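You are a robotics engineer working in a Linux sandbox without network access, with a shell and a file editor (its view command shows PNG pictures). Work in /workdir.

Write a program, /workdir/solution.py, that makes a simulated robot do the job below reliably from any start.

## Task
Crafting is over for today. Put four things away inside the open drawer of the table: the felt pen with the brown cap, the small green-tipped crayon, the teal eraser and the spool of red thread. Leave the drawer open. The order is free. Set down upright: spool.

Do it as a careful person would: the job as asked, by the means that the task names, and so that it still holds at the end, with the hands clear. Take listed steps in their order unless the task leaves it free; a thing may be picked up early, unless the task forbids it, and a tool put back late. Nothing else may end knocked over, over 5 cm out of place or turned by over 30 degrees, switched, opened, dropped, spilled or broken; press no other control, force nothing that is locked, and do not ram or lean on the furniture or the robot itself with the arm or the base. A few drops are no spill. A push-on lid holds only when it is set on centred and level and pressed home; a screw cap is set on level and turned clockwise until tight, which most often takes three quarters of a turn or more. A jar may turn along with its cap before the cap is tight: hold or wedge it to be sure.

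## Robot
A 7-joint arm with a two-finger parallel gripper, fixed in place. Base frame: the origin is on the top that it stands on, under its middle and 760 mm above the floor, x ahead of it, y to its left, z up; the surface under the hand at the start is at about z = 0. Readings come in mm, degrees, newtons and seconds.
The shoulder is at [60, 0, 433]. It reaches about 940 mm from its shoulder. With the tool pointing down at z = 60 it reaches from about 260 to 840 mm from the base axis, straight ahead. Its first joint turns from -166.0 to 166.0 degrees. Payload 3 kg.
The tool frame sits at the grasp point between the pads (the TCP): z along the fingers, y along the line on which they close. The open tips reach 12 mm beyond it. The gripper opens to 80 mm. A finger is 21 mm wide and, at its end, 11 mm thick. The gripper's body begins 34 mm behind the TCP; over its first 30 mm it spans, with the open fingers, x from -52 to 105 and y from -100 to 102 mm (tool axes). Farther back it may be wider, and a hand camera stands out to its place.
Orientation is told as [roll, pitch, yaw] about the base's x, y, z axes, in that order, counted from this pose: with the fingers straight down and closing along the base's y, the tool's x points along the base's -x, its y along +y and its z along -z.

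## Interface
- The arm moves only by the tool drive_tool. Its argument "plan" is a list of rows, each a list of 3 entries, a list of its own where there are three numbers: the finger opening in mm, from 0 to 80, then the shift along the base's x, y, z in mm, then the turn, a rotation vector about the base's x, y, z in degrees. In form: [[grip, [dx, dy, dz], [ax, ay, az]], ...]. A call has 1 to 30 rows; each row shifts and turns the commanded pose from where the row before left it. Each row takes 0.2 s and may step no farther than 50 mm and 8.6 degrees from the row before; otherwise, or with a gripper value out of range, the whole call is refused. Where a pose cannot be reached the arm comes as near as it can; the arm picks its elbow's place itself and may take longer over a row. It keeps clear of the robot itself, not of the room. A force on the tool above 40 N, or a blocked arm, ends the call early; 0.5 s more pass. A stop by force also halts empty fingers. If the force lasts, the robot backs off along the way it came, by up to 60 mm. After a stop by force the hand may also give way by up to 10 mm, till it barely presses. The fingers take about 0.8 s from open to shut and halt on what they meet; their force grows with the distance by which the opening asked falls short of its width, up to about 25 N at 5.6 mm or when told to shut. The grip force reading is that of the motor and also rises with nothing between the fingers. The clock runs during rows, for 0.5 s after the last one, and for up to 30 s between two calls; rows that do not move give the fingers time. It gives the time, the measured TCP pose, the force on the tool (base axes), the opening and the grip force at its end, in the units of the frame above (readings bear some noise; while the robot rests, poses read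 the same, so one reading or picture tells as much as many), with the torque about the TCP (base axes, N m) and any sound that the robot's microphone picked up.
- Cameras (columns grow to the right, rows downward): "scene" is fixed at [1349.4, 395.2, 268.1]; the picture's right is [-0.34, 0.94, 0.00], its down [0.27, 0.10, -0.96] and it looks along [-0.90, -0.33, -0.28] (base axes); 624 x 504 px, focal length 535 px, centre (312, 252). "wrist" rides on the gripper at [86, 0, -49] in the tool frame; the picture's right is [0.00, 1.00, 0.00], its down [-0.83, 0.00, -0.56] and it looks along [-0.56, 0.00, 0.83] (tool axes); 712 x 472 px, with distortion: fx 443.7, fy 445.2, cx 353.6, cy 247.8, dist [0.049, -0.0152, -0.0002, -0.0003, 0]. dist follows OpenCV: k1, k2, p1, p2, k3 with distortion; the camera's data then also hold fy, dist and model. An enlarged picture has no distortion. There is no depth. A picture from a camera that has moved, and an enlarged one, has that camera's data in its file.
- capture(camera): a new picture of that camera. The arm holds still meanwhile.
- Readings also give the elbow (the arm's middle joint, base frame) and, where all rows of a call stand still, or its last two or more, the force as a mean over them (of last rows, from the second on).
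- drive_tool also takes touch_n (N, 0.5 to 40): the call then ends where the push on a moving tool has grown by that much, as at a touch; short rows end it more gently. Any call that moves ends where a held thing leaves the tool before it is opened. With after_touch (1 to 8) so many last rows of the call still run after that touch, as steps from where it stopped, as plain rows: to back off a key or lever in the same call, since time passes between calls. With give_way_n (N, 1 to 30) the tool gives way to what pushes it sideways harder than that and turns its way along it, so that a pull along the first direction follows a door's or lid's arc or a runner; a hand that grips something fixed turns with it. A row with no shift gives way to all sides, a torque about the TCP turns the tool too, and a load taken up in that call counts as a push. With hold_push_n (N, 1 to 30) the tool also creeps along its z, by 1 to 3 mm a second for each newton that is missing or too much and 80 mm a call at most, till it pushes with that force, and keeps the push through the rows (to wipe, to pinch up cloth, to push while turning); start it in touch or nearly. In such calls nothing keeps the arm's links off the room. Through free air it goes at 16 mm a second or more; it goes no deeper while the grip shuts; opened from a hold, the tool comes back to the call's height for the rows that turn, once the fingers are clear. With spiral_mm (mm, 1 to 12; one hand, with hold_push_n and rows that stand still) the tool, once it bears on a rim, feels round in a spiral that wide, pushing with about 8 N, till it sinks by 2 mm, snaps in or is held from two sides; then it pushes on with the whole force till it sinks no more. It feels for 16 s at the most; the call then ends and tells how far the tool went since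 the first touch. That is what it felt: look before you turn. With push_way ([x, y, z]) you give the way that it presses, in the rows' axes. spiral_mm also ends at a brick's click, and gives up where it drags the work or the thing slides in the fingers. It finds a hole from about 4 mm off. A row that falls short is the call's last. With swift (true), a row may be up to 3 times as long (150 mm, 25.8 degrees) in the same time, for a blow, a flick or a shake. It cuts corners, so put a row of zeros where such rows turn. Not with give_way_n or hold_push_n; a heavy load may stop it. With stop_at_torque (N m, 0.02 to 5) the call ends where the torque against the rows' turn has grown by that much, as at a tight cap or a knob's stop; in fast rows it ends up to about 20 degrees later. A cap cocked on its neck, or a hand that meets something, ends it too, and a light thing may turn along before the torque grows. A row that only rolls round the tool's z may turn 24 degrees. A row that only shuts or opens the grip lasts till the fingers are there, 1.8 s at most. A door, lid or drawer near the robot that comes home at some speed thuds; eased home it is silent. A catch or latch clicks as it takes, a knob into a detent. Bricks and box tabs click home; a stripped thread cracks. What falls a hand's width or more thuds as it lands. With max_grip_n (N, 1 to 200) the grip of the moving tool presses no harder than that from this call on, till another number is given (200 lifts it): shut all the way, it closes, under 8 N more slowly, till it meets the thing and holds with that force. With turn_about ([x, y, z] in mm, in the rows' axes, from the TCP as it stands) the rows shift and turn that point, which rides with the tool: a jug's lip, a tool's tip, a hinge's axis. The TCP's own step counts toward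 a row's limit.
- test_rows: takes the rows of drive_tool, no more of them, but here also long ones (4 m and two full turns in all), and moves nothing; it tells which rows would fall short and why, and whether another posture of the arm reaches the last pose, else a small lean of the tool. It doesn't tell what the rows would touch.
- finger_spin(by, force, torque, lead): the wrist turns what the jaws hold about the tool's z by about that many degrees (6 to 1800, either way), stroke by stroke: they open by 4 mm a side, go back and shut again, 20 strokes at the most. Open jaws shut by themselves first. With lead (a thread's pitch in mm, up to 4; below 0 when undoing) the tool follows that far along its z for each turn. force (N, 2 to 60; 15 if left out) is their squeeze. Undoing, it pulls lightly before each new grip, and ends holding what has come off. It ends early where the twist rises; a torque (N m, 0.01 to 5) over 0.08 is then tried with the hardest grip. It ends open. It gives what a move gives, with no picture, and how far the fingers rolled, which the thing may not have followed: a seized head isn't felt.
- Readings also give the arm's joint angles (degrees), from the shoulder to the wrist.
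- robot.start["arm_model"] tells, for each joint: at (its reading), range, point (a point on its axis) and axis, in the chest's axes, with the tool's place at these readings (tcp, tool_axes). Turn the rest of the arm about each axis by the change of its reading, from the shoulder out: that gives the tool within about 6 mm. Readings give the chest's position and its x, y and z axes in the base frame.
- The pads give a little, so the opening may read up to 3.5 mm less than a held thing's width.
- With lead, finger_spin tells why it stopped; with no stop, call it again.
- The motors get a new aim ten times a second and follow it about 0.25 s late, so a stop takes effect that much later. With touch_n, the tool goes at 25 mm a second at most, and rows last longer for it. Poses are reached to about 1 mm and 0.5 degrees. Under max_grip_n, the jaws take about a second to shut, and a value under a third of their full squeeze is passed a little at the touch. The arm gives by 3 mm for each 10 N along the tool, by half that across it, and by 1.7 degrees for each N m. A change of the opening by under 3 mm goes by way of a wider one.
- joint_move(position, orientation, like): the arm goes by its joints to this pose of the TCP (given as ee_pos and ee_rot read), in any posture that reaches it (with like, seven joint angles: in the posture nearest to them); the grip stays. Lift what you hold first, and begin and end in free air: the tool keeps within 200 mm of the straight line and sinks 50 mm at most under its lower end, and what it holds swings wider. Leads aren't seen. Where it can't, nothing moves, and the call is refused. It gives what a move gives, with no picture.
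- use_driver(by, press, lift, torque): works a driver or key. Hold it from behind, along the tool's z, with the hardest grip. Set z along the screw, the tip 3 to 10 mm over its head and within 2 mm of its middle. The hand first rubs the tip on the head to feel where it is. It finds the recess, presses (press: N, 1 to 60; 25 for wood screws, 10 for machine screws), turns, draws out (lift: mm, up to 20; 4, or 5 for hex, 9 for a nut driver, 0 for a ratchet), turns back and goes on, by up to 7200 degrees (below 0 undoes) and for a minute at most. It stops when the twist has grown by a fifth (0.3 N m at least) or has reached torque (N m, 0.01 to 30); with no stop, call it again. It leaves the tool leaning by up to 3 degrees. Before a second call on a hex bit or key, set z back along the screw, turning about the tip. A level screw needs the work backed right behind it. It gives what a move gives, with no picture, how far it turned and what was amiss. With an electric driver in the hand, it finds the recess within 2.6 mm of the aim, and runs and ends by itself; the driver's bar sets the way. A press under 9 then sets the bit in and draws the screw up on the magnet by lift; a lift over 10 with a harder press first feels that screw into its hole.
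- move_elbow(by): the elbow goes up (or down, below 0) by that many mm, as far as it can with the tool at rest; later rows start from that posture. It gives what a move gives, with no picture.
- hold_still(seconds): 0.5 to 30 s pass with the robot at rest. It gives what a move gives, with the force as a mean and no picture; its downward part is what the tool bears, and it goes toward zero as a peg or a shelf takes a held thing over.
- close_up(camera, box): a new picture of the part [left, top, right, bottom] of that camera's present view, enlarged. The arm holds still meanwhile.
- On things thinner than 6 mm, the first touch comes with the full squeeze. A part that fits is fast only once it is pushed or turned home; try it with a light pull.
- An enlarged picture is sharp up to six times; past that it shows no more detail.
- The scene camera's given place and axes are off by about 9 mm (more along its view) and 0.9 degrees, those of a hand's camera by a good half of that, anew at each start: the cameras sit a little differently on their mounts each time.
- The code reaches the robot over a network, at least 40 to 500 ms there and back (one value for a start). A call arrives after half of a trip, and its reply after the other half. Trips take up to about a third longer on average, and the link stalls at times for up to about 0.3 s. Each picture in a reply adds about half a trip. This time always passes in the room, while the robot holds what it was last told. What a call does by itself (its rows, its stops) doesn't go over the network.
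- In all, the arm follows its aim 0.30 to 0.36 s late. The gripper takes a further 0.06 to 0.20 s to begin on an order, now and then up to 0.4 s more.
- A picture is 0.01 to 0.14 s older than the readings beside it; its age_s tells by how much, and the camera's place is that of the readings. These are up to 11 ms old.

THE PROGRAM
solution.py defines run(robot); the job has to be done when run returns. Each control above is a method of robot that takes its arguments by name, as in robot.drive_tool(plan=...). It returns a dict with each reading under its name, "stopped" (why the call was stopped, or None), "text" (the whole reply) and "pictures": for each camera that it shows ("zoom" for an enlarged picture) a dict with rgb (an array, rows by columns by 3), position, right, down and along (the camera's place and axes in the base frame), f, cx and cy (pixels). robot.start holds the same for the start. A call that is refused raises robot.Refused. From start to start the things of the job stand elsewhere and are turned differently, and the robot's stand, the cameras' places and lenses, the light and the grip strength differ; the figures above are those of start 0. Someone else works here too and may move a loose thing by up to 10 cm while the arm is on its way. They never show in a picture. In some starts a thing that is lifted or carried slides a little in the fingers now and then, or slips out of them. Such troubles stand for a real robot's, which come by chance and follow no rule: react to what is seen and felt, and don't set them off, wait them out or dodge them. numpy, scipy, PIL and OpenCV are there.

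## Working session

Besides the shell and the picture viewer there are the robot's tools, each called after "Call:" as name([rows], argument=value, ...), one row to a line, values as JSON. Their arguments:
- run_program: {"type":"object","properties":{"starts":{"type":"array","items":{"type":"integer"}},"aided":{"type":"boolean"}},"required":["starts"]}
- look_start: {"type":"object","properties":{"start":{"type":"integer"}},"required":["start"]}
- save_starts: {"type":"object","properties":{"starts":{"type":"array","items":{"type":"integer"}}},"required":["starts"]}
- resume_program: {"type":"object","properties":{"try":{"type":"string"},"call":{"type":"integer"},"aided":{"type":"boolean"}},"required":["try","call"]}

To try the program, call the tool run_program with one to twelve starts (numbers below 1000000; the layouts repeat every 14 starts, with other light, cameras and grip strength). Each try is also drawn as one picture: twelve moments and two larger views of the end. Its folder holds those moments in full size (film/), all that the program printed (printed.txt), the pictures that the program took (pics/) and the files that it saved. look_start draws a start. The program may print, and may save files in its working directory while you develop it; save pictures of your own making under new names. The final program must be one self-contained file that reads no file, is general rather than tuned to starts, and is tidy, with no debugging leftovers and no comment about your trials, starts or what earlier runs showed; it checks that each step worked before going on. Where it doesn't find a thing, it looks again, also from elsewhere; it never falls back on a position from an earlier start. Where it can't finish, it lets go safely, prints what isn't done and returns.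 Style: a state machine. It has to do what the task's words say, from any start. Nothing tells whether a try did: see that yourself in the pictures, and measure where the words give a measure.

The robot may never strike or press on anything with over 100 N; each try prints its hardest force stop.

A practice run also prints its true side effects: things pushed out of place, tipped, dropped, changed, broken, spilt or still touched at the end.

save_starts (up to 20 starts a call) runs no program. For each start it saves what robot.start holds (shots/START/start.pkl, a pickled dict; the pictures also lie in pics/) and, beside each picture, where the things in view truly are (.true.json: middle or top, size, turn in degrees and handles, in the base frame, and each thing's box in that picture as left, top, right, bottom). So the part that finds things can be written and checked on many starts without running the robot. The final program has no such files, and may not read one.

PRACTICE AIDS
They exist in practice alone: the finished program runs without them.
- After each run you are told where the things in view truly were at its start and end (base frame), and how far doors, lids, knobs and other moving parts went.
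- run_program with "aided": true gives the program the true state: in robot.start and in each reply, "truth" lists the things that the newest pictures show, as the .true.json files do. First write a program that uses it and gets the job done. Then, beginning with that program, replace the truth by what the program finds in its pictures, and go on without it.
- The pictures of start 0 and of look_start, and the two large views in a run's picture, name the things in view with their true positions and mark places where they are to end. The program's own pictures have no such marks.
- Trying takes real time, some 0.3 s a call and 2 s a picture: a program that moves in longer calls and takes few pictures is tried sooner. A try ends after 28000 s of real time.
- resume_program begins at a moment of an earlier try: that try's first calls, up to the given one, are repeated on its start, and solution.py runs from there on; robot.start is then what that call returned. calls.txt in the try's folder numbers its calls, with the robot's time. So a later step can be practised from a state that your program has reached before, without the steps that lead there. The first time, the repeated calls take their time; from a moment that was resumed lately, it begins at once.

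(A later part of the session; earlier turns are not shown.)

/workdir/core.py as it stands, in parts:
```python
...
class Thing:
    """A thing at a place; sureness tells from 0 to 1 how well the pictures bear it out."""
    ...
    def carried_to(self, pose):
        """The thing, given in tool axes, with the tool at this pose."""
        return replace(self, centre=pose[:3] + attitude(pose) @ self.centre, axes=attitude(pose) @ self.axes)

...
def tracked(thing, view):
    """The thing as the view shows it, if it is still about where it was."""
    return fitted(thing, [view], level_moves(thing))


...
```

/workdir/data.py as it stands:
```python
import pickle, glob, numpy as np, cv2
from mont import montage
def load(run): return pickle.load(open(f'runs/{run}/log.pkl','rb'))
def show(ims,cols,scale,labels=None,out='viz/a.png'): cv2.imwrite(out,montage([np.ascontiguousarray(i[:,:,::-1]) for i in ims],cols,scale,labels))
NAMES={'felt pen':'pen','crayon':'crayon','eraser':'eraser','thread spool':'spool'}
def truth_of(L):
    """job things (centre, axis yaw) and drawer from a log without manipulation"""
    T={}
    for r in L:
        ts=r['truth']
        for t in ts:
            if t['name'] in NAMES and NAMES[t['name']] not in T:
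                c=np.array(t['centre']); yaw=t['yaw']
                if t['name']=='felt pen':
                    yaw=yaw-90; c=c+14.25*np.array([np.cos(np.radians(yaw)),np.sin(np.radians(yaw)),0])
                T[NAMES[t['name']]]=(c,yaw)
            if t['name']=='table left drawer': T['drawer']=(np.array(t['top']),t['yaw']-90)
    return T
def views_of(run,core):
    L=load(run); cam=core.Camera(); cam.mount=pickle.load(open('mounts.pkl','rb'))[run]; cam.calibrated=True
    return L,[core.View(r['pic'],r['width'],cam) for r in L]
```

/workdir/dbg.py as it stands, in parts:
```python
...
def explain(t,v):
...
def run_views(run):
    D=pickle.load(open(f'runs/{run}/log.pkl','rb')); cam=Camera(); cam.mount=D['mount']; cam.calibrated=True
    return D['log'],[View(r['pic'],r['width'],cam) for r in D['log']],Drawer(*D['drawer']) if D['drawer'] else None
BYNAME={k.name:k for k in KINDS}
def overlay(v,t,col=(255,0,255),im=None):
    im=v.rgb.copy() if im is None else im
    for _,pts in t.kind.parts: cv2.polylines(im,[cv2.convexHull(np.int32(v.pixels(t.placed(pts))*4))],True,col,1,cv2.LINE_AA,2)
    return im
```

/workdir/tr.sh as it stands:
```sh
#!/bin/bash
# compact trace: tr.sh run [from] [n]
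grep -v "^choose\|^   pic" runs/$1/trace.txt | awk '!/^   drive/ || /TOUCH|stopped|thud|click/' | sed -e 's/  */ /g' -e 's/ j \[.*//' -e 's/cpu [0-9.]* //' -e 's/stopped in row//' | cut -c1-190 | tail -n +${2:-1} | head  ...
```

Call:
run_program(starts=[13,8,11,10,12,7], aided=true)

```text
start 13: the program ran to its end; ended at 398 s after 197 calls; force stops 0; side effects: none; picture: runs/014_start13/film.png
truly, at the start (base frame, mm): felt pen middle [310.0, -46.0, 21.0], turned -82.0 degrees; table left drawer top [247.0, 530.0, -113.0], turned -135.0 degrees; crayon middle [301.0, 254.0, 4.0], turned 41.0 degrees; eraser middle [441.0, 509.0, 6.0], turned -51.0 degrees; thread spool middle [325.0, 414.0, 22.0], turned -91.0 degrees; left table drawer middle [238.0, 540.0, -90.0], slid to 310.0 (shut 0.0, open 310.0); crayon middle [137.0, 483.0, -109.0], turned -158.0 degrees; crayon middle [237.0, 622.0, -109.0], turned -111.0 degrees
truly, at the end (base frame, mm): felt pen middle [203.0, 565.0, -108.0], turned 15.0 degrees; table left drawer top [247.0, 530.0, -113.0], turned -135.0 degrees; crayon middle [274.0, 609.0, -109.0], turned 95.0 degrees; eraser middle [159.0, 541.0, -107.0], turned -35.0 degrees; thread spool middle [244.0, 573.0, -91.0], turned 173.0 degrees; pen cap middle [223.0, 490.0, -107.0], turned 15.0 degrees; left table drawer middle [238.0, 540.0, -90.0], slid to 310.0 (shut 0.0, open 310.0); crayon middle [137.0, 483.0, -109.0], turned -158.0 degrees; crayon middle [237.0, 622.0, -109.0], turned -111.0 degrees
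truly, parts that move: left table drawer slides from 0 (shut) to 310 (open) mm: 310 at the start, 310 to 310 on the way, 310 at the end; glue gun trigger turns from 0 (shut) to 24 (open) degrees: -0 at the start, -0 to -0 on the way, -0 at the end; wire stand turns from 0 (shut) to 125 (open) degrees: -0 at the start, -0 to -0 on the way, -0 at the end
The crayon slipped out of the fingers.
All four things are in the drawer.
sur FE:ok CR:loc app gri car CR:ok ER:ok SP:ok SP:loc fin ['carry:the held thing left the tool; the commande']

start 8: the program ran to its end; ended at 551 s after 320 calls; force stops 0; side effects: thread spool tipped; picture: runs/014_start8/film.png
truly, at the start (base frame, mm): felt pen middle [337.0, -251.0, 21.0], turned -127.0 degrees; table left drawer top [700.0, 200.0, -113.0], turned 180.0 degrees; crayon middle [653.0, -79.0, 4.0], turned -62.0 degrees; eraser middle [781.0, 7.0, 6.0], turned 164.0 degrees; thread spool middle [690.0, 78.0, 22.0], turned 43.0 degrees; crayon middle [588.0, 245.0, -109.0], turned 157.0 degrees; left table drawer middle [700.0, 213.0, -90.0], slid to 310.0 (shut 0.0, open 310.0)
truly, at the end (base frame, mm): felt pen middle [689.0, 249.0, -108.0], turned -40.0 degrees; table left drawer top [700.0, 200.0, -113.0], turned 180.0 degrees; crayon middle [652.0, 271.0, -109.0], turned -100.0 degrees; eraser middle [728.0, 213.0, -107.0], turned -70.0 degrees; thread spool middle [691.0, 37.0, 14.0], turned 139.0 degrees; card fence middle [400.0, -250.0, 16.0], turned 144.0 degrees; pen cap middle [639.0, 188.0, -107.0], turned -40.0 degrees; crayon middle [588.0, 245.0, -109.0], turned 157.0 degrees
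truly, parts that move: left table drawer slides from 0 (shut) to 310 (open) mm: 310 at the start, 310 to 310 on the way, 310 at the end; glue gun trigger turns from 0 (shut) to 24 (open) degrees: -0 at the start, -0 to -0 on the way, -0 at the end; wire stand turns from 0 (shut) to 125 (open) degrees: -0 at the start, -0 to -0 on the way, -0 at the end
The spool slipped out of the fingers.
Not put away: spool
sur sea FE:ok CR:ok ER:ok SP:loc app gri car SP:loc app gri SP:loc app gri SP:loc app gri SP:loc app gri SP:loc app gri SP:loc app gri SP:loc app gri SP:loc app gri SP:loc app gri SP:loc app fin ['carry:the held thing left the tool; the commande']

start 11: the program ran to its end; ended at 537 s after 271 calls; force stops 0; side effects: none; picture: runs/014_start11/film.png
truly, at the start (base frame, mm): felt pen middle [613.0, 251.0, 21.0], turned 53.0 degrees; table left drawer top [250.0, -200.0, -113.0], turned 0.0 degrees; crayon middle [552.0, 116.0, 4.0], turned -3.0 degrees; eraser middle [334.0, 57.0, 6.0], turned -40.0 degrees; thread spool middle [544.0, 71.0, 22.0], turned 95.0 degrees; card fence middle [550.0, 250.0, 16.0], turned -36.0 degrees; bamboo board middle [566.0, 311.0, 8.0], turned -7.0 degrees; pen cap middle [676.0, 204.0, 22.0], turned 53.0 degrees; art brush middle [133.0, 262.0, 5.0], turned 4.0 degrees; art brush middle [145.0, 292.0, 5.0], turned 1.0 degrees; foam egg middle [335.0, 502.0, 27.0], turned -70.0 degrees
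truly, at the end (base frame, mm): felt pen middle [298.0, -262.0, -108.0], turned -150.0 degrees; table left drawer top [250.0, -200.0, -113.0], turned 0.0 degrees; crayon middle [255.0, -289.0, -109.0], turned -90.0 degrees; eraser middle [309.0, -175.0, -107.0], turned 80.0 degrees; thread spool middle [325.0, -257.0, -92.0], turned 1.0 degrees; left table drawer middle [250.0, -213.0, -90.0], slid to 310.0 (shut 0.0, open 310.0); crayon middle [362.0, -245.0, -109.0], turned -23.0 degrees; crayon middle [192.0, -273.0, -109.0], turned 24.0 degrees; pen cap middle [259.0, -195.0, -107.0], turned -150.0 degrees
truly, parts that move: sharpener crank turns from 0 (shut) to 360 (open) degrees: 0 at the start, 0 to 0 on the way, 0 at the end; left table drawer slides from 0 (shut) to 310 (open) mm: 310 at the start, 310 to 310 on the way, 310 at the end; right table drawer slides from 0 (shut) to 310 (open) mm: 0 at the start, 0 to 0 on the way, 0 at the end
The eraser slipped out of the fingers.
The crayon slipped out of the fingers.
The crayon slipped out of the fingers.
All four things are in the drawer.
sur FE:ok CR:loc app ER:loc app gri car ER:ok ER:loc SP:loc app SP:ok SP:loc CR:loc app gri car CR:loc app gri car CR:ok SP:loc fin ['carry:the held thing left the tool; the commande', 'eraser slid [ 3. 20. -1.] tilt 0', 'eraser slid [ 4. 20. -0.] tilt 1', 'carry: the held thing left the tool; the command', 'locate:the held thing left the tool; the commande', 'crayon slid [  0. -11.  -1.] tilt 2', 'crayon slid [ -0. -11.  -1.] tilt 2']

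start 10: the program ran to its end; ended at 570 s after 303 calls; force stops 0; side effects: none; picture: runs/014_start10/film.png
truly, at the start (base frame, mm): felt pen middle [337.0, -252.0, 21.0], turned -127.0 degrees; table left drawer top [700.0, 200.0, -113.0], turned 180.0 degrees; crayon middle [384.0, -111.0, 4.0], turned 21.0 degrees; eraser middle [500.0, -4.0, 6.0], turned -158.0 degrees; thread spool middle [428.0, -10.0, 22.0], turned 158.0 degrees; card fence middle [399.0, -250.0, 16.0], turned 144.0 degrees; pen cap middle [274.0, -204.0, 22.0], turned -127.0 degrees; crayon middle [589.0, 244.0, -109.0], turned 157.0 degrees; left table drawer middle [700.0, 213.0, -90.0], slid to 310.0 (shut 0.0, open 310.0)
truly, at the end (base frame, mm): felt pen middle [691.0, 247.0, -108.0], turned -40.0 degrees; table left drawer top [700.0, 200.0, -113.0], turned 180.0 degrees; crayon middle [654.0, 271.0, -109.0], turned 80.0 degrees; eraser middle [500.0, -4.0, 6.0], turned -158.0 degrees; thread spool middle [728.0, 212.0, -91.0], turned 43.0 degrees; crayon middle [589.0, 244.0, -109.0], turned 157.0 degrees; pen cap middle [640.0, 187.0, -107.0], turned -40.0 degrees; left table drawer middle [700.0, 213.0, -90.0], slid to 310.0 (shut 0.0, open 310.0); card fence middle [400.0, -250.0, 16.0], turned 144.0 degrees
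truly, parts that move: left table drawer slides from 0 (shut) to 310 (open) mm: 310 at the start, 310 to 310 on the way, 310 at the end; glue gun trigger turns from 0 (shut) to 24 (open) degrees: -0 at the start, -0 to -0 on the way, -0 at the end; wire stand turns from 0 (shut) to 125 (open) degrees: -0 at the start, -0 to -0 on the way, -0 at the end; right table drawer slides from 0 (shut) to 310 (open) mm: 0 at the start, 0 to 0 on the way, 0 at the end
Not put away: eraser
sur FE:ok CR:ok ER:loc app gri ER:loc app gri ER:loc app gri ER:loc app gri ER:loc app gri ER:loc app gri ER:loc app gri ER:loc app gri ER:loc app gri ER:loc app gri ER:loc app SP:ok SP:loc fin

start 12: the program ran to its end; ended at 553 s after 275 calls; force stops 0; side effects: none; picture: runs/014_start12/film.png
truly, at the start (base frame, mm): felt pen middle [337.0, -252.0, 21.0], turned -127.0 degrees; table left drawer top [700.0, 200.0, -113.0], turned 180.0 degrees; crayon middle [681.0, 99.0, 4.0], turned -173.0 degrees; eraser middle [505.0, 13.0, 6.0], turned 128.0 degrees; thread spool middle [496.0, -101.0, 22.0], turned -99.0 degrees; card fence middle [399.0, -250.0, 16.0], turned 144.0 degrees; bamboo board middle [384.0, -312.0, 8.0], turned 173.0 degrees; pen cap middle [274.0, -204.0, 22.0], turned -127.0 degrees; art brush middle [817.0, -262.0, 5.0], turned -176.0 degrees; art brush middle [805.0, -292.0, 5.0], turned -179.0 degrees
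truly, at the end (base frame, mm): felt pen middle [691.0, 248.0, -108.0], turned -39.0 degrees; table left drawer top [700.0, 200.0, -113.0], turned 180.0 degrees; crayon middle [681.0, 99.0, 4.0], turned -173.0 degrees; eraser middle [730.0, 211.0, -107.0], turned -70.0 degrees; thread spool middle [640.0, 270.0, -91.0], turned -9.0 degrees; crayon middle [589.0, 244.0, -109.0], turned 157.0 degrees; pen cap middle [641.0, 187.0, -107.0], turned -39.0 degrees; left table drawer middle [700.0, 213.0, -90.0], slid to 310.0 (shut 0.0, open 310.0)
truly, parts that move: wire stand turns from 0 (shut) to 125 (open) degrees: -0 at the start, -0 to -0 on the way, -0 at the end; left table drawer slides from 0 (shut) to 310 (open) mm: 310 at the start, 310 to 310 on the way, 310 at the end; right table drawer slides from 0 (shut) to 310 (open) mm: 0 at the start, 0 to 0 on the way, 0 at the end
Not put away: crayon
sur FE:ok CR:loc app CR:loc app CR:loc app CR:loc app CR:loc app CR:loc app CR:loc app CR:loc app CR:loc app CR:loc app CR:loc app ER:loc app gri ER:ok SP:ok SP:loc fin

start 7: the program ran to its end; ended at 480 s after 245 calls; force stops 0; side effects: none; picture: runs/014_start7/film.png
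truly, at the start (base frame, mm): felt pen middle [451.0, 96.0, 21.0], turned -82.0 degrees; table left drawer top [389.0, 672.0, -113.0], turned -135.0 degrees; crayon middle [341.0, 308.0, 4.0], turned -159.0 degrees; eraser middle [648.0, 480.0, 6.0], turned -146.0 degrees; thread spool middle [508.0, 402.0, 22.0], turned 83.0 degrees; pen cap middle [374.0, 85.0, 22.0], turned -82.0 degrees
truly, at the end (base frame, mm): felt pen middle [328.0, 681.0, -108.0], turned 5.0 degrees; table left drawer top [389.0, 672.0, -113.0], turned -135.0 degrees; crayon middle [382.0, 663.0, -109.0], turned 145.0 degrees; eraser middle [280.0, 675.0, -107.0], turned 135.0 degrees; thread spool middle [358.0, 648.0, -91.0], turned 46.0 degrees; card fence middle [494.0, 141.0, 16.0], turned -171.0 degrees; pen cap middle [336.0, 603.0, -107.0], turned 5.0 degrees
truly, parts that move: glue gun trigger turns from 0 (shut) to 24 (open) degrees: -0 at the start, -0 to -0 on the way, -0 at the end; socket switch turns from -11 (shut) to 11 (open) degrees: -11 at the start, -11 to -11 on the way, -11 at the end; left table drawer slides from 0 (shut) to 310 (open) mm: 310 at the start, 310 to 310 on the way, 310 at the end; right table drawer slides from 0 (shut) to 310 (open) mm: 0 at the start, 0 to 0 on the way, 0 at the end; wire stand turns from 0 (shut) to 125 (open) degrees: -0 at the start, -0 to -0 on the way, -0 at the end
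All four things are in the drawer.
sur sea FE:ok CR:ok ER:loc sea ER:ok SP:loc app gri SP:ok SP:loc fin
```

```bash
cd /workdir; ./tr.sh 014_start10 24 14; echo; ./tr.sh 014_start12 15 12; echo; ./tr.sh 014_start8 48 22; python3 - <<'E'
from dbg import *
ims=[];lab=[]
for run,kind,tag in (('014_start10','eraser','grip'),('014_start12','crayon','approach'),('014_start8','spool','grip')):
    L,V,D=run_views(run)
    idx=[i for i,r in enumerate(L) if r['kind']==kind and r['tag']==tag]
    for i in idx[1:3]:
        t=Thing(BYNAME[kind],*L[i]['thing']); n=tracked(t,V[i])
        print(run,i,t.centre,n.centre,n.sureness,explain(n,V[i]))
        ims.append(overlay(V[i],n,(0,255,255),overlay(V[i],t))); lab.append(f'{run} {i}')
show(ims,3,0.7,lab)
E
```

```text
grip -> CARRY t 179.2 crayon [ 384.7 -111.2 4.1] yaw 20 s 0.47 w 7.0
 inhand [ 0. -1. 0.1] tilt 2
carry -> SET_DOWN t 187.2 crayon [ 384.7 -111.2 4.1] yaw 20 s 0.47 w 7.0
 drive 21 2 [654.5, 270.8, -99.8] w 7.0 F [0.3, -0.3, 0.2]  16: TOUCH 
 inhand [-0.7 -1. -0.3] tilt 3
set_down -> LET_GO t 198.3 crayon [ 384.7 -111.2 4.1] yaw 20 s 0.47 w 7.0
let_go -> INSPECT t 201.6 crayon [ 654.7 272. -108.9] yaw 80 s 0.47 w 18.8
 elbow [ 45 42 -28 91 0 57 -67] [ 38 40 -20 91 -7 58 -63]
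inspect -> CHOOSE t 214.3 crayon [ 655.5 270.9 -108.9] yaw 81 s 0.62 w 0.0
locate -> APPROACH t 221.8 eraser [500.4 -4.4 6.2] yaw -159 s 0.72 w 0.0
approach -> GRIP t 229.5 eraser [500. -4.7 6.2] yaw -158 s 0.72 w 40.0
 grasp [500. -4.7 13.2 22.2 0. -0. ] spot [728.9 209.2 -99.8 -69.9 0. -0. ] [ 88.5 -27.5 -99.8]
 drive 11 2 [499.6, -5.5, 12.2] w 39.9 F [0.8, 0.4, 0.6]  9: TOUCH 
grip -> LOCATE t 236.4 eraser [500. -4.7 6.2] yaw -158 s 0.72 w 39.9

 inhand [-0.6 -0.1 -2.2] tilt 90
carry -> SET_DOWN t 124.3 felt pen [ 325.7 -243.1 23.6] yaw 143 s 0.60 w 7.4
 drive 22 2 [681.8, 236.4, -99.2] w 7.4 F [-0.8, -0.1, 0.2]  17: TOUCH 
 inhand [-0.6 -0.3 -2.7] tilt 91
set_down -> LET_GO t 135.8 felt pen [ 325.7 -243.1 23.6] yaw 143 s 0.60 w 7.4
let_go -> INSPECT t 139.0 felt pen [ 682.5 237.3 -107.4] yaw -130 s 0.60 w 19.5
inspect -> CHOOSE t 151.6 felt pen [ 681.6 236.1 -107.4] yaw -130 s 0.74 w 0.0
 elbow [ 46 36 -32 115 32 37 36] [ 26 31 -12 117 12 32 49]
locate -> APPROACH t 160.3 crayon [680.9 98.2 4.1] yaw -173 s 0.36 w 0.0
approach -> LOCATE t 171.3 crayon [682.6 99.2 4.1] yaw -172 s 0.19 w 25.8
 grasp [680.9 98.2 13.2 7. 0. -0. ] spot [653.2 271. -99.8 80.2 0. -0. ] [150.2 48.1 -99.8]
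locate -> APPROACH t 179.2 crayon [681.3 98.8 4.1] yaw -173 s 0.40 w 0.0

set_down -> LET_GO t 270.3 eraser [778.9 8. 6.2] yaw 163 s 0.74 w 20.8
let_go -> INSPECT t 273.2 eraser [ 728.6 210.4 -106.7] yaw -70 s 0.74 w 32.9
 elbow [ 37 54 -23 86 28 44 71] [ 33 53 -19 86 22 43 74]
inspect -> CHOOSE t 285.9 eraser [ 728.1 214. -106.7] yaw -68 s 0.72 w 0.0
locate -> APPROACH t 292.9 spool [689.8 78.8 21.5] yaw 0 up s 0.65 w 0.0
approach -> GRIP t 299.7 spool [691.8 78.8 21.5] yaw 0 up s 0.67 w 46.2
 grasp [691.8 78.8 29. 0. 0. -0. ] spot [625.1 271.7 -84. 90.2 0. 0. ] [150. 75.6 -84. ]
grip -> CARRY t 304.9 spool [691.8 78.8 21.5] yaw 0 up s 0.67 w 27.0
 drive 11 None [685.4, 136.8, 89.1] w 0.1 F [1.3, -1.1, -0.8]  7: the held thing left the tool 
carry -> LOCATE t 311.4 spool [685.4 137.3 -91.4] yaw 57 up s 0.67 w 0.1
locate -> APPROACH t 323.7 spool [691.5 38.3 14. ] yaw -129 s 0.65 w 0.1
approach -> GRIP t 329.4 spool [692.3 39.9 14. ] yaw -130 s 0.65 w 46.6
 grasp [690.1 37.2 20.5 49.7 21.4 -18.1] spot [ 652. -102.7 28.7 90. -50. -0. ] [-224.5 50.4 28.7]
grip -> LOCATE t 333.2 spool [692.3 39.9 14. ] yaw -130 s 0.65 w 46.6
 elbow [-29 46 31 117 13 5 -72] [-12 41 17 113 51 12 -99]
 elbow [ 31 33 -26 116 25 35 -9] [ 24 31 -20 117 18 34 -5]
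locate -> APPROACH t 344.2 spool [691.4 38.2 14. ] yaw -131 s 0.70 w 0.0
 elbow [ 34 33 -26 116 25 35 35] [ 26 31 -18 116 17 33 41]
approach -> GRIP t 353.8 spool [691.8 39.2 14. ] yaw -130 s 0.64 w 45.9
 grasp [689.6 36.6 20.5 49.6 21.3 -18.2] spot [ 652. -102.7 28.7 90. -50. 0. ] [-224.5 50.4 28.7]
grip -> LOCATE t 357.5 spool [691.8 39.2 14. ] yaw -130 s 0.64 w 45.9
 elbow [-30 46 31 117 13 5 -72] [ -12 41 17 113 52 12 -100]
014_start10 36 [500.44  -4.31   6.2 ] [491.85 -12.2    6.2 ] 0.0 lvl 0.16 in 0.89 spill 0.92 tint 0.03 warm 0.03 br 5.4 HUE | lvl 0.81 in 0.62 spill 0.96 tint 0.04 warm 0.06 br 5.3 ok
014_start10 40 [500.57  -4.16   6.2 ] [492.05 -14.31   6.2 ] 0.0 lvl 0.17 in 0.87 spill 0.89 tint 0.01 warm 0.01 br 5.6 HUE | lvl 0.82 in 0.60 spill 0.98 tint 0.04 warm 0.07 br 5.3 ok
014_start12 26 [681.29  98.82   4.1 ] [682.84  98.51   4.1 ] 0.2449861764907837 lvl 0.70 in 0.83 spill 0.02 tint -0.68 warm -0.08 br 4.4 ok | lvl 0.46 in 0.58 spill 0.30 tint 0.01 warm -0.02 br 5.5 ok | lvl 0.70 in 0.27 spill 0.02 tint -0.23 warm -0.08 br 5.0 ok
014_start12 29 [681.17  98.83   4.1 ] [683.17  98.95   4.1 ] 0.22611957788467407 lvl 0.70 in 0.83 spill 0.02 tint -0.68 warm -0.08 br 4.4 ok | lvl 0.44 in 0.60 spill 0.29 tint 0.01 warm -0.02 br 5.5 ok | lvl 0.70 in 0.25 spill 0.02 tint -0.21 warm -0.08 br 5.1 ok
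014_start8 50 [692.34  39.86  14.  ] [680.14  42.66  14.  ] 0.0 - | lvl 0.42 in 0.58 spill 1.00 tint 0.04 warm 0.22 br 4.7 ok | -
014_start8 54 [691.81  39.24  14.  ] [679.52  42.16  14.  ] 0.0 - | lvl 0.37 in 0.56 spill 1.00 tint 0.04 warm 0.22 br 4.7 ok | -
```

View /workdir/viz/a.png

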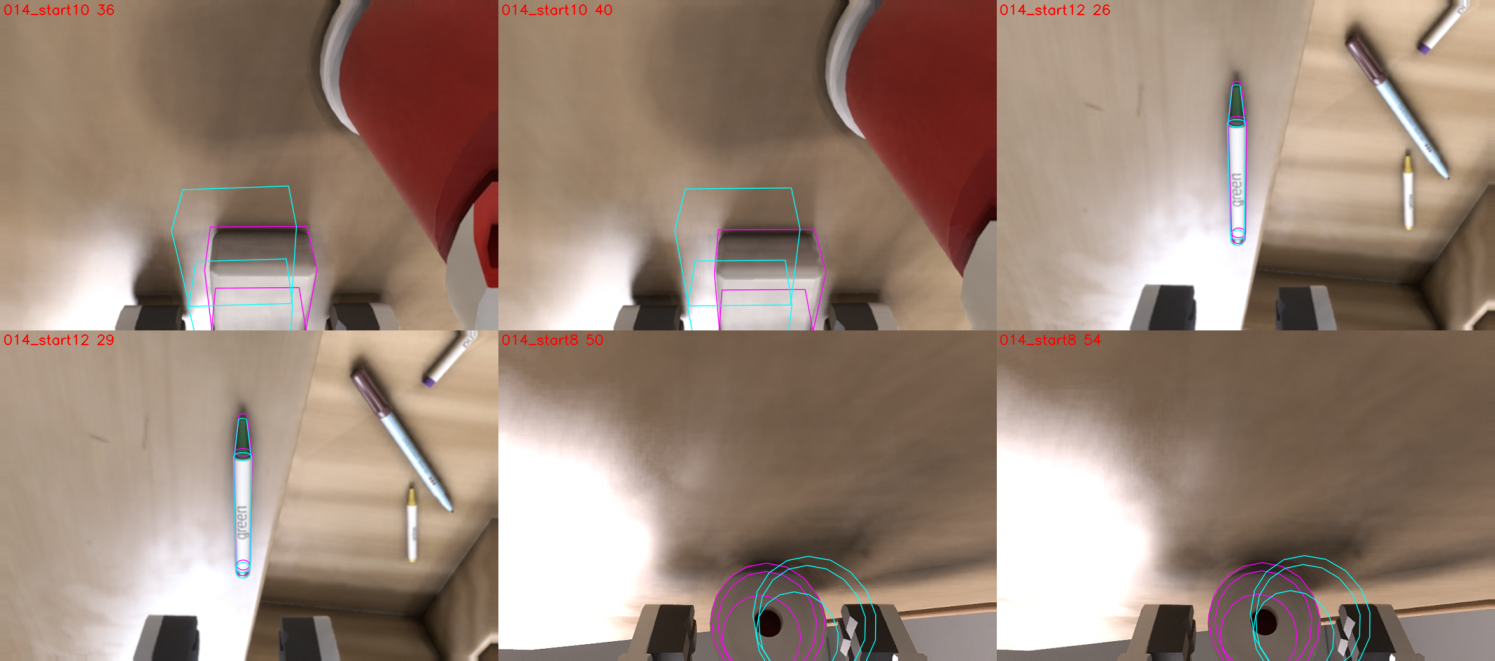

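```bash
cd /workdir; ./tr.sh 014_start11 16 75 | grep -v "elbow \|grasp"; python3 - <<'E'
from dbg import *
ims=[];lab=[]
L,V,D=run_views('014_start11')
for i,r in enumerate(L):
    if r['kind'] in('eraser','crayon') and r['tag'] in('grip','carry','set_down'):
        if r['held']: t=Thing(BYNAME[r['kind']],*r['held']).carried_to(r['pose'])
        else: t=Thing(BYNAME[r['kind']],*r['thing'])
        ims.append(overlay(V[i],t)[100:,200:520]); lab.append(f'{i} {r["tag"]}')
show(ims,5,0.9,lab)
E
```

```text
 inhand [-0.2 0.7 -0.7] tilt 91
set_down -> LET_GO t 128.2 felt pen [624.2 243.6 21.7] yaw -37 s 0.73 w 8.1
let_go -> INSPECT t 131.4 felt pen [ 292.1 -251.3 -107.6] yaw 120 s 0.73 w 19.9
inspect -> CHOOSE t 145.0 felt pen [ 290.4 -248.5 -107.6] yaw 119 s 0.70 w 0.0
locate -> APPROACH t 157.8 crayon [551.8 115.8 4.1] yaw -3 s 0.48 w 0.0
approach -> CHOOSE t 157.8 crayon [551.8 115.8 4.1] yaw -3 s 0.48 w 0.0
locate -> APPROACH t 167.6 eraser [333.9 57.3 6.2] yaw -40 s 0.71 w 0.0
approach -> GRIP t 183.3 eraser [333.9 57.4 6.2] yaw -41 s 0.67 w 39.9
 drive 11 2 [333.8, 57.8, 12.2] w 39.9 F [0.5, 1.1, 0.3]  8: TOUCH 
grip -> CARRY t 191.9 eraser [333.9 57.4 6.2] yaw -41 s 0.67 w 20.8
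 drive 8 None [390.5, -42.3, 72.7] w 0.0 F [0.1, 0.3, -0.3]  7: the held thing left the tool 
carry -> LOCATE t 199.6 eraser [390.8 -41.8 6.4] yaw 55 s 0.67 w 0.0
locate -> APPROACH t 215.8 eraser [355.9 -15.3 6.2] yaw -153 s 0.74 w 0.0
approach -> GRIP t 226.4 eraser [356. -14.4 6.2] yaw -155 s 0.70 w 39.7
 drive 10 2 [356.7, -15.2, 12.1] w 39.7 F [-0.2, 0.6, -0.2]  9: TOUCH 
grip -> CARRY t 235.2 eraser [356. -14.4 6.2] yaw -155 s 0.70 w 20.9
 inhand [ 3.2 20.2 -0.5] tilt 0
carry -> SET_DOWN t 241.6 eraser [356. -14.4 6.2] yaw -155 s 0.70 w 20.9
 drive 21 2 [305.0, -194.9, -99.5] w 20.9 F [0.1, 0.0, -0.1]  18: TOUCH 
 inhand [ 4.1 20.1 -0.3] tilt 1
set_down -> LET_GO t 253.5 eraser [356. -14.4 6.2] yaw -155 s 0.70 w 20.9
let_go -> INSPECT t 256.7 eraser [ 304.9 -195.1 -106.7] yaw -100 s 0.70 w 33.1
inspect -> CHOOSE t 269.6 eraser [ 304.9 -195.1 -106.7] yaw -100 s 0.70 w 0.1
locate -> CHOOSE t 282.2 eraser [ 307.5 -175. -106.8] yaw 82 s 0.64 w 0.1
locate -> APPROACH t 290.7 spool [543.5 71.8 21.5] yaw 0 up s 0.69 w 0.1
approach -> LOCATE t 301.8 spool [508.5 55.8 21.5] yaw 0 up s -0.58 w 46.1
locate -> APPROACH t 310.0 spool [497.1 51.3 21.5] yaw 0 up s 0.71 w 0.0
approach -> GRIP t 319.4 spool [497.3 51.6 21.5] yaw 0 up s 0.74 w 45.6
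grip -> CARRY t 324.9 spool [497.3 51.6 21.5] yaw 0 up s 0.74 w 26.9
 inhand [-0.6 0.2 0.1] tilt 0
carry -> SET_DOWN t 332.9 spool [497.3 51.6 21.5] yaw 0 up s 0.74 w 26.9
 drive 19 2 [324.7, -257.9, -83.9] w 26.9 F [0.1, -0.7, -0.5]  15: TOUCH 
 inhand [-0.4 0.3 0.3] tilt 0
set_down -> LET_GO t 344.1 spool [497.3 51.6 21.5] yaw 0 up s 0.74 w 26.9
let_go -> INSPECT t 347.3 spool [ 324.4 -257.3 -91.3] yaw -99 up s 0.74 w 39.2
inspect -> CHOOSE t 361.9 spool [ 324.4 -257.3 -91.3] yaw -99 up s 0.74 w 0.0
locate -> CHOOSE t 373.7 spool [ 323.8 -256.1 -91.5] yaw 0 up s 0.66 w 0.0
locate -> APPROACH t 387.2 crayon [550.3 116.1 4.1] yaw -3 s 0.61 w 0.0
approach -> GRIP t 399.4 crayon [550.6 116.7 4.1] yaw -3 s 0.43 w 26.3
 drive 11 2 [550.9, 116.1, 12.2] w 26.3 F [-0.1, -0.2, 0.8]  9: TOUCH 
grip -> CARRY t 408.2 crayon [550.6 116.7 4.1] yaw -3 s 0.43 w 7.0
 drive 10 None [404.3, -71.7, 73.6] w 0.2 F [-0.4, -0.7, 0.1]  10: the held thing left the tool 
carry -> LOCATE t 424.2 crayon [404.3 -71.8 4.5] yaw 96 s 0.43 w 0.2
locate -> APPROACH t 434.4 crayon [430.8 -64. 4.1] yaw -55 s 0.29 w 0.2
approach -> GRIP t 442.8 crayon [430.9 -64.2 4.1] yaw -54 s 0.38 w 25.9
 drive 11 2 [431.4, -64.7, 12.0] w 25.9 F [-0.4, 0.2, 0.3]  10: TOUCH 
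grip -> CARRY t 451.8 crayon [430.9 -64.2 4.1] yaw -54 s 0.38 w 6.8
carry -> LOCATE t 453.8 crayon [431.7 -65.1 4.1] yaw -54 s 0.38 w 0.0
 drive 3 None [432.2, -65.5, 78.7] w 0.0 F [1.0, 0.1, -0.8]  2: the held thing left the tool 
locate -> APPROACH t 460.2 crayon [429.7 -64.2 4.1] yaw -54 s 0.36 w 0.0
approach -> GRIP t 468.6 crayon [430.1 -64.2 4.1] yaw -54 s 0.39 w 25.9
 drive 10 2 [430.4, -63.6, 12.0] w 25.7 F [0.0, 0.8, 1.2]  9: TOUCH 
grip -> CARRY t 477.4 crayon [430.1 -64.2 4.1] yaw -54 s 0.39 w 6.7
 inhand [ 0.3 -11.3 -1.1] tilt 2
carry -> SET_DOWN t 490.8 crayon [430.1 -64.2 4.1] yaw -54 s 0.39 w 6.7
 drive 21 2 [255.3, -278.1, -95.3] w 6.7 F [-0.8, 0.3, 0.8]  12: TOUCH 
 inhand [ -0.3 -11.3 -0.7] tilt 2
set_down -> LET_GO t 501.4 crayon [430.1 -64.2 4.1] yaw -54 s 0.39 w 6.7
let_go -> INSPECT t 505.3 crayon [ 255.3 -277.7 -108.8] yaw 89 s 0.39 w 19.0
```

View /workdir/viz/a.png

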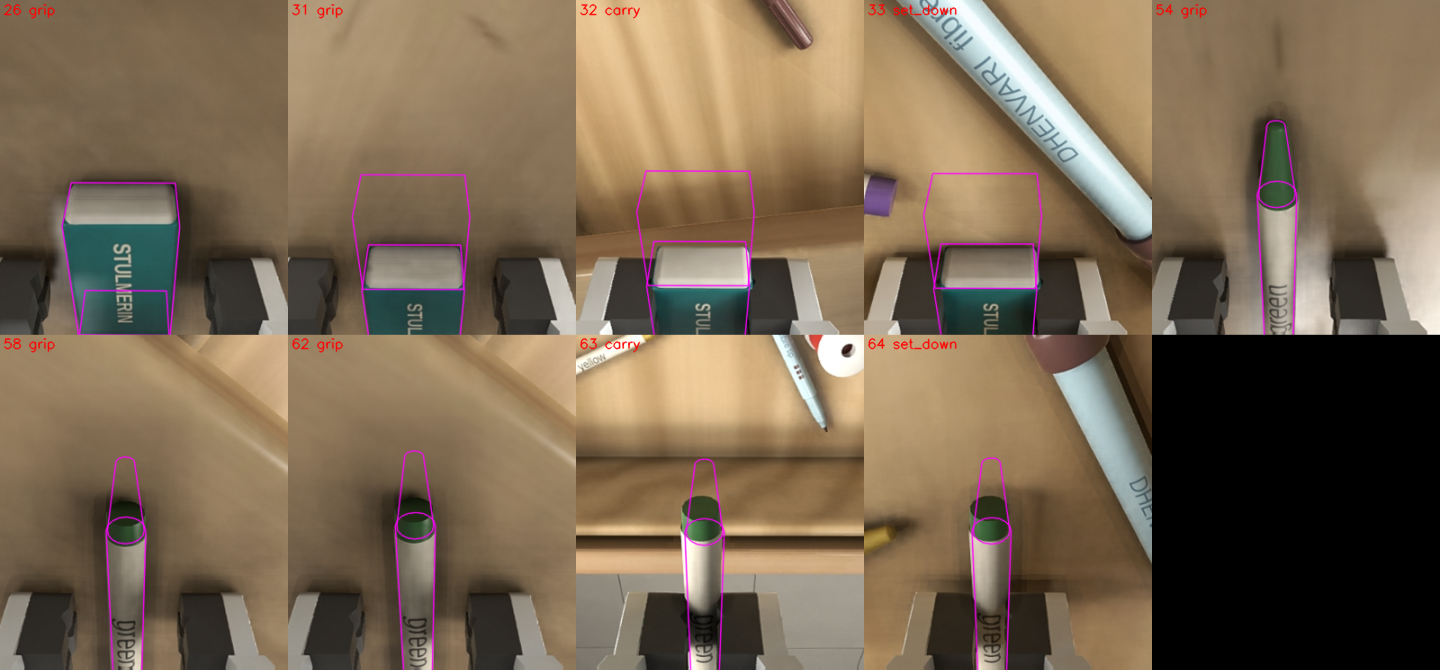

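```bash
cd /workdir; cat evaldet.py; python3 evaldet.py 2>&1 | tail -30
```

```text
import core, sys, time
from core import *
from data import *
from multiprocessing import Pool
cv2.setNumThreads(1)
K={'pen':PEN,'crayon':CRAYON,'eraser':ERASER,'spool':SPOOL}
def one(s):
    L,V=views_of(f'007_start{s}',core); T=truth_of(L); out=[]
    dc,dy=T['drawer']
    def support(view,px):
        p=view.on_level(px,15.); r=[]
        if (p-dc)@heading(dy)<-65 and length(p[:2])<950: r.append(0.)
        q=view.on_level(px,-100.)-dc
        if (p-dc)@heading(dy)>-95 and abs(q@heading(dy+90))<200 and q@heading(dy)<150: r.append(-113.)
        return r
    for i,(r,v) in enumerate(zip(L,V)):
        for n,k in K.items():
            t=time.time(); S=sightings(k,v,support); dt=time.time()-t
            c,yaw=T[n]; tt=Thing(k,c,turn(yaw*UP)@turn(k.postures[0])); vis=share_in_view(tt,v)
            hit=None; 
            for x in S:
                ray=(c-v.place)/length(c-v.place); e=x.centre-c; lat=length(e-ray*(e@ray))
                ang=np.degrees(np.arccos(min(1,abs(x.axes[:,0]@tt.axes[:,0]))))
                if lat<25:
                    if hit is None: hit=(x.sureness,lat,e[2],ang,x.axes[2,2]<0.5 and n=='eraser')
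                else: out.append(('fp',n,s,i,x.sureness,np.round(x.centre),round(lat),round(ang)))
            if vis>0.95: out.append(('tp',n,s,i,r['tag'],hit,dt,c))
    return out
if __name__=='__main__':
    t=time.time()
    with Pool(2) as p: R=sum(p.map(one,(0,1,2,3,4,5,6,7,8,9,11,13),1),[])
    pickle.dump(R,open('det.pkl','wb')); np.set_printoptions(precision=2,suppress=True,linewidth=200)
    for n in K:
        for grp in ('survey','close'):
            X=[r for r in R if r[0]=='tp' and r[1]==n and (r[4]=='survey')==(grp=='survey')]
            H=np.array([r[5] for r in X if r[5]],float)
            print(n,grp,len(X),'miss',[(r[2],r[3]) for r in X if not r[5]],'sure',np.percentile(H[:,0],[0,10,50]),'lat',np.percentile(H[:,1],[50,90,100]),'lowz',(H[:,2]<-50).sum(),'ang>10',(H[:,3]>10).sum(),'edge',H[:,4].sum(),'t %.2f'%np.mean([r[6] for r in X]))
        F=sorted([r for r in R if r[0]=='fp' and r[1]==n],key=lambda r:-r[4])
        print('   fp',len(F),[(r[2],r[3],round(float(r[4]),2),r[7]) for r in F[:8]])
    print(time.time()-t)
pen survey 27 miss [] sure [0.64 0.67 0.74] lat [1.57 2.48 3.41] lowz 0 ang>10 0 edge 0.0 t 0.26
pen close 12 miss [] sure [0.62 0.7  0.71] lat [2.93 3.96 4.85] lowz 0 ang>10 0 edge 0.0 t 0.16
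   fp 0 []
crayon survey 45 miss [] sure [0.19 0.35 0.58] lat [ 1.21  2.54 11.61] lowz 0 ang>10 0 edge 0.0 t 0.98
crayon close 42 miss [(9, 16)] sure [0.23 0.42 0.58] lat [0.9  2.01 7.62] lowz 0 ang>10 0 edge 0.0 t 0.57
   fp 18 [(11, 0, 0.81, 52), (13, 2, 0.26, 86), (8, 9, 0.24, 63), (0, 9, 0.23, 71), (9, 7, 0.21, 71), (4, 6, 0.19, 54), (9, 8, 0.19, 71), (7, 7, 0.19, 25)]
eraser survey 36 miss [] sure [0.59 0.67 0.72] lat [ 1.44 10.65 20.9 ] lowz 0 ang>10 0 edge 11.0 t 0.29
eraser close 45 miss [(7, 14), (8, 14)] sure [0.6  0.64 0.75] lat [ 1.05  1.77 21.71] lowz 0 ang>10 1 edge 0.0 t 0.26
   fp 10 [(13, 9, 0.58, 76), (13, 6, 0.57, 88), (13, 6, 0.47, 62), (7, 6, 0.47, 7), (6, 7, 0.39, 11), (9, 6, 0.39, 79), (1, 10, 0.19, 88), (13, 8, 0.16, 80)]
spool survey 44 miss [(3, 2), (4, 3), (4, 4)] sure [0.55 0.59 0.63] lat [1.32 2.15 2.55] lowz 0 ang>10 0 edge 0.0 t 0.34
spool close 43 miss [(0, 17), (1, 13), (5, 13), (6, 15), (8, 11), (11, 17), (13, 11)] sure [0.56 0.61 0.67] lat [1.05 1.97 2.53] lowz 0 ang>10 0 edge 0.0 t 0.21
   fp 167 [(9, 7, 0.85, 90), (8, 9, 0.85, 90), (5, 7, 0.84, 90), (4, 7, 0.83, 90), (7, 7, 0.83, 90), (6, 7, 0.83, 90), (1, 9, 0.82, 90), (9, 9, 0.82, 90)]
133.78900575637817
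```

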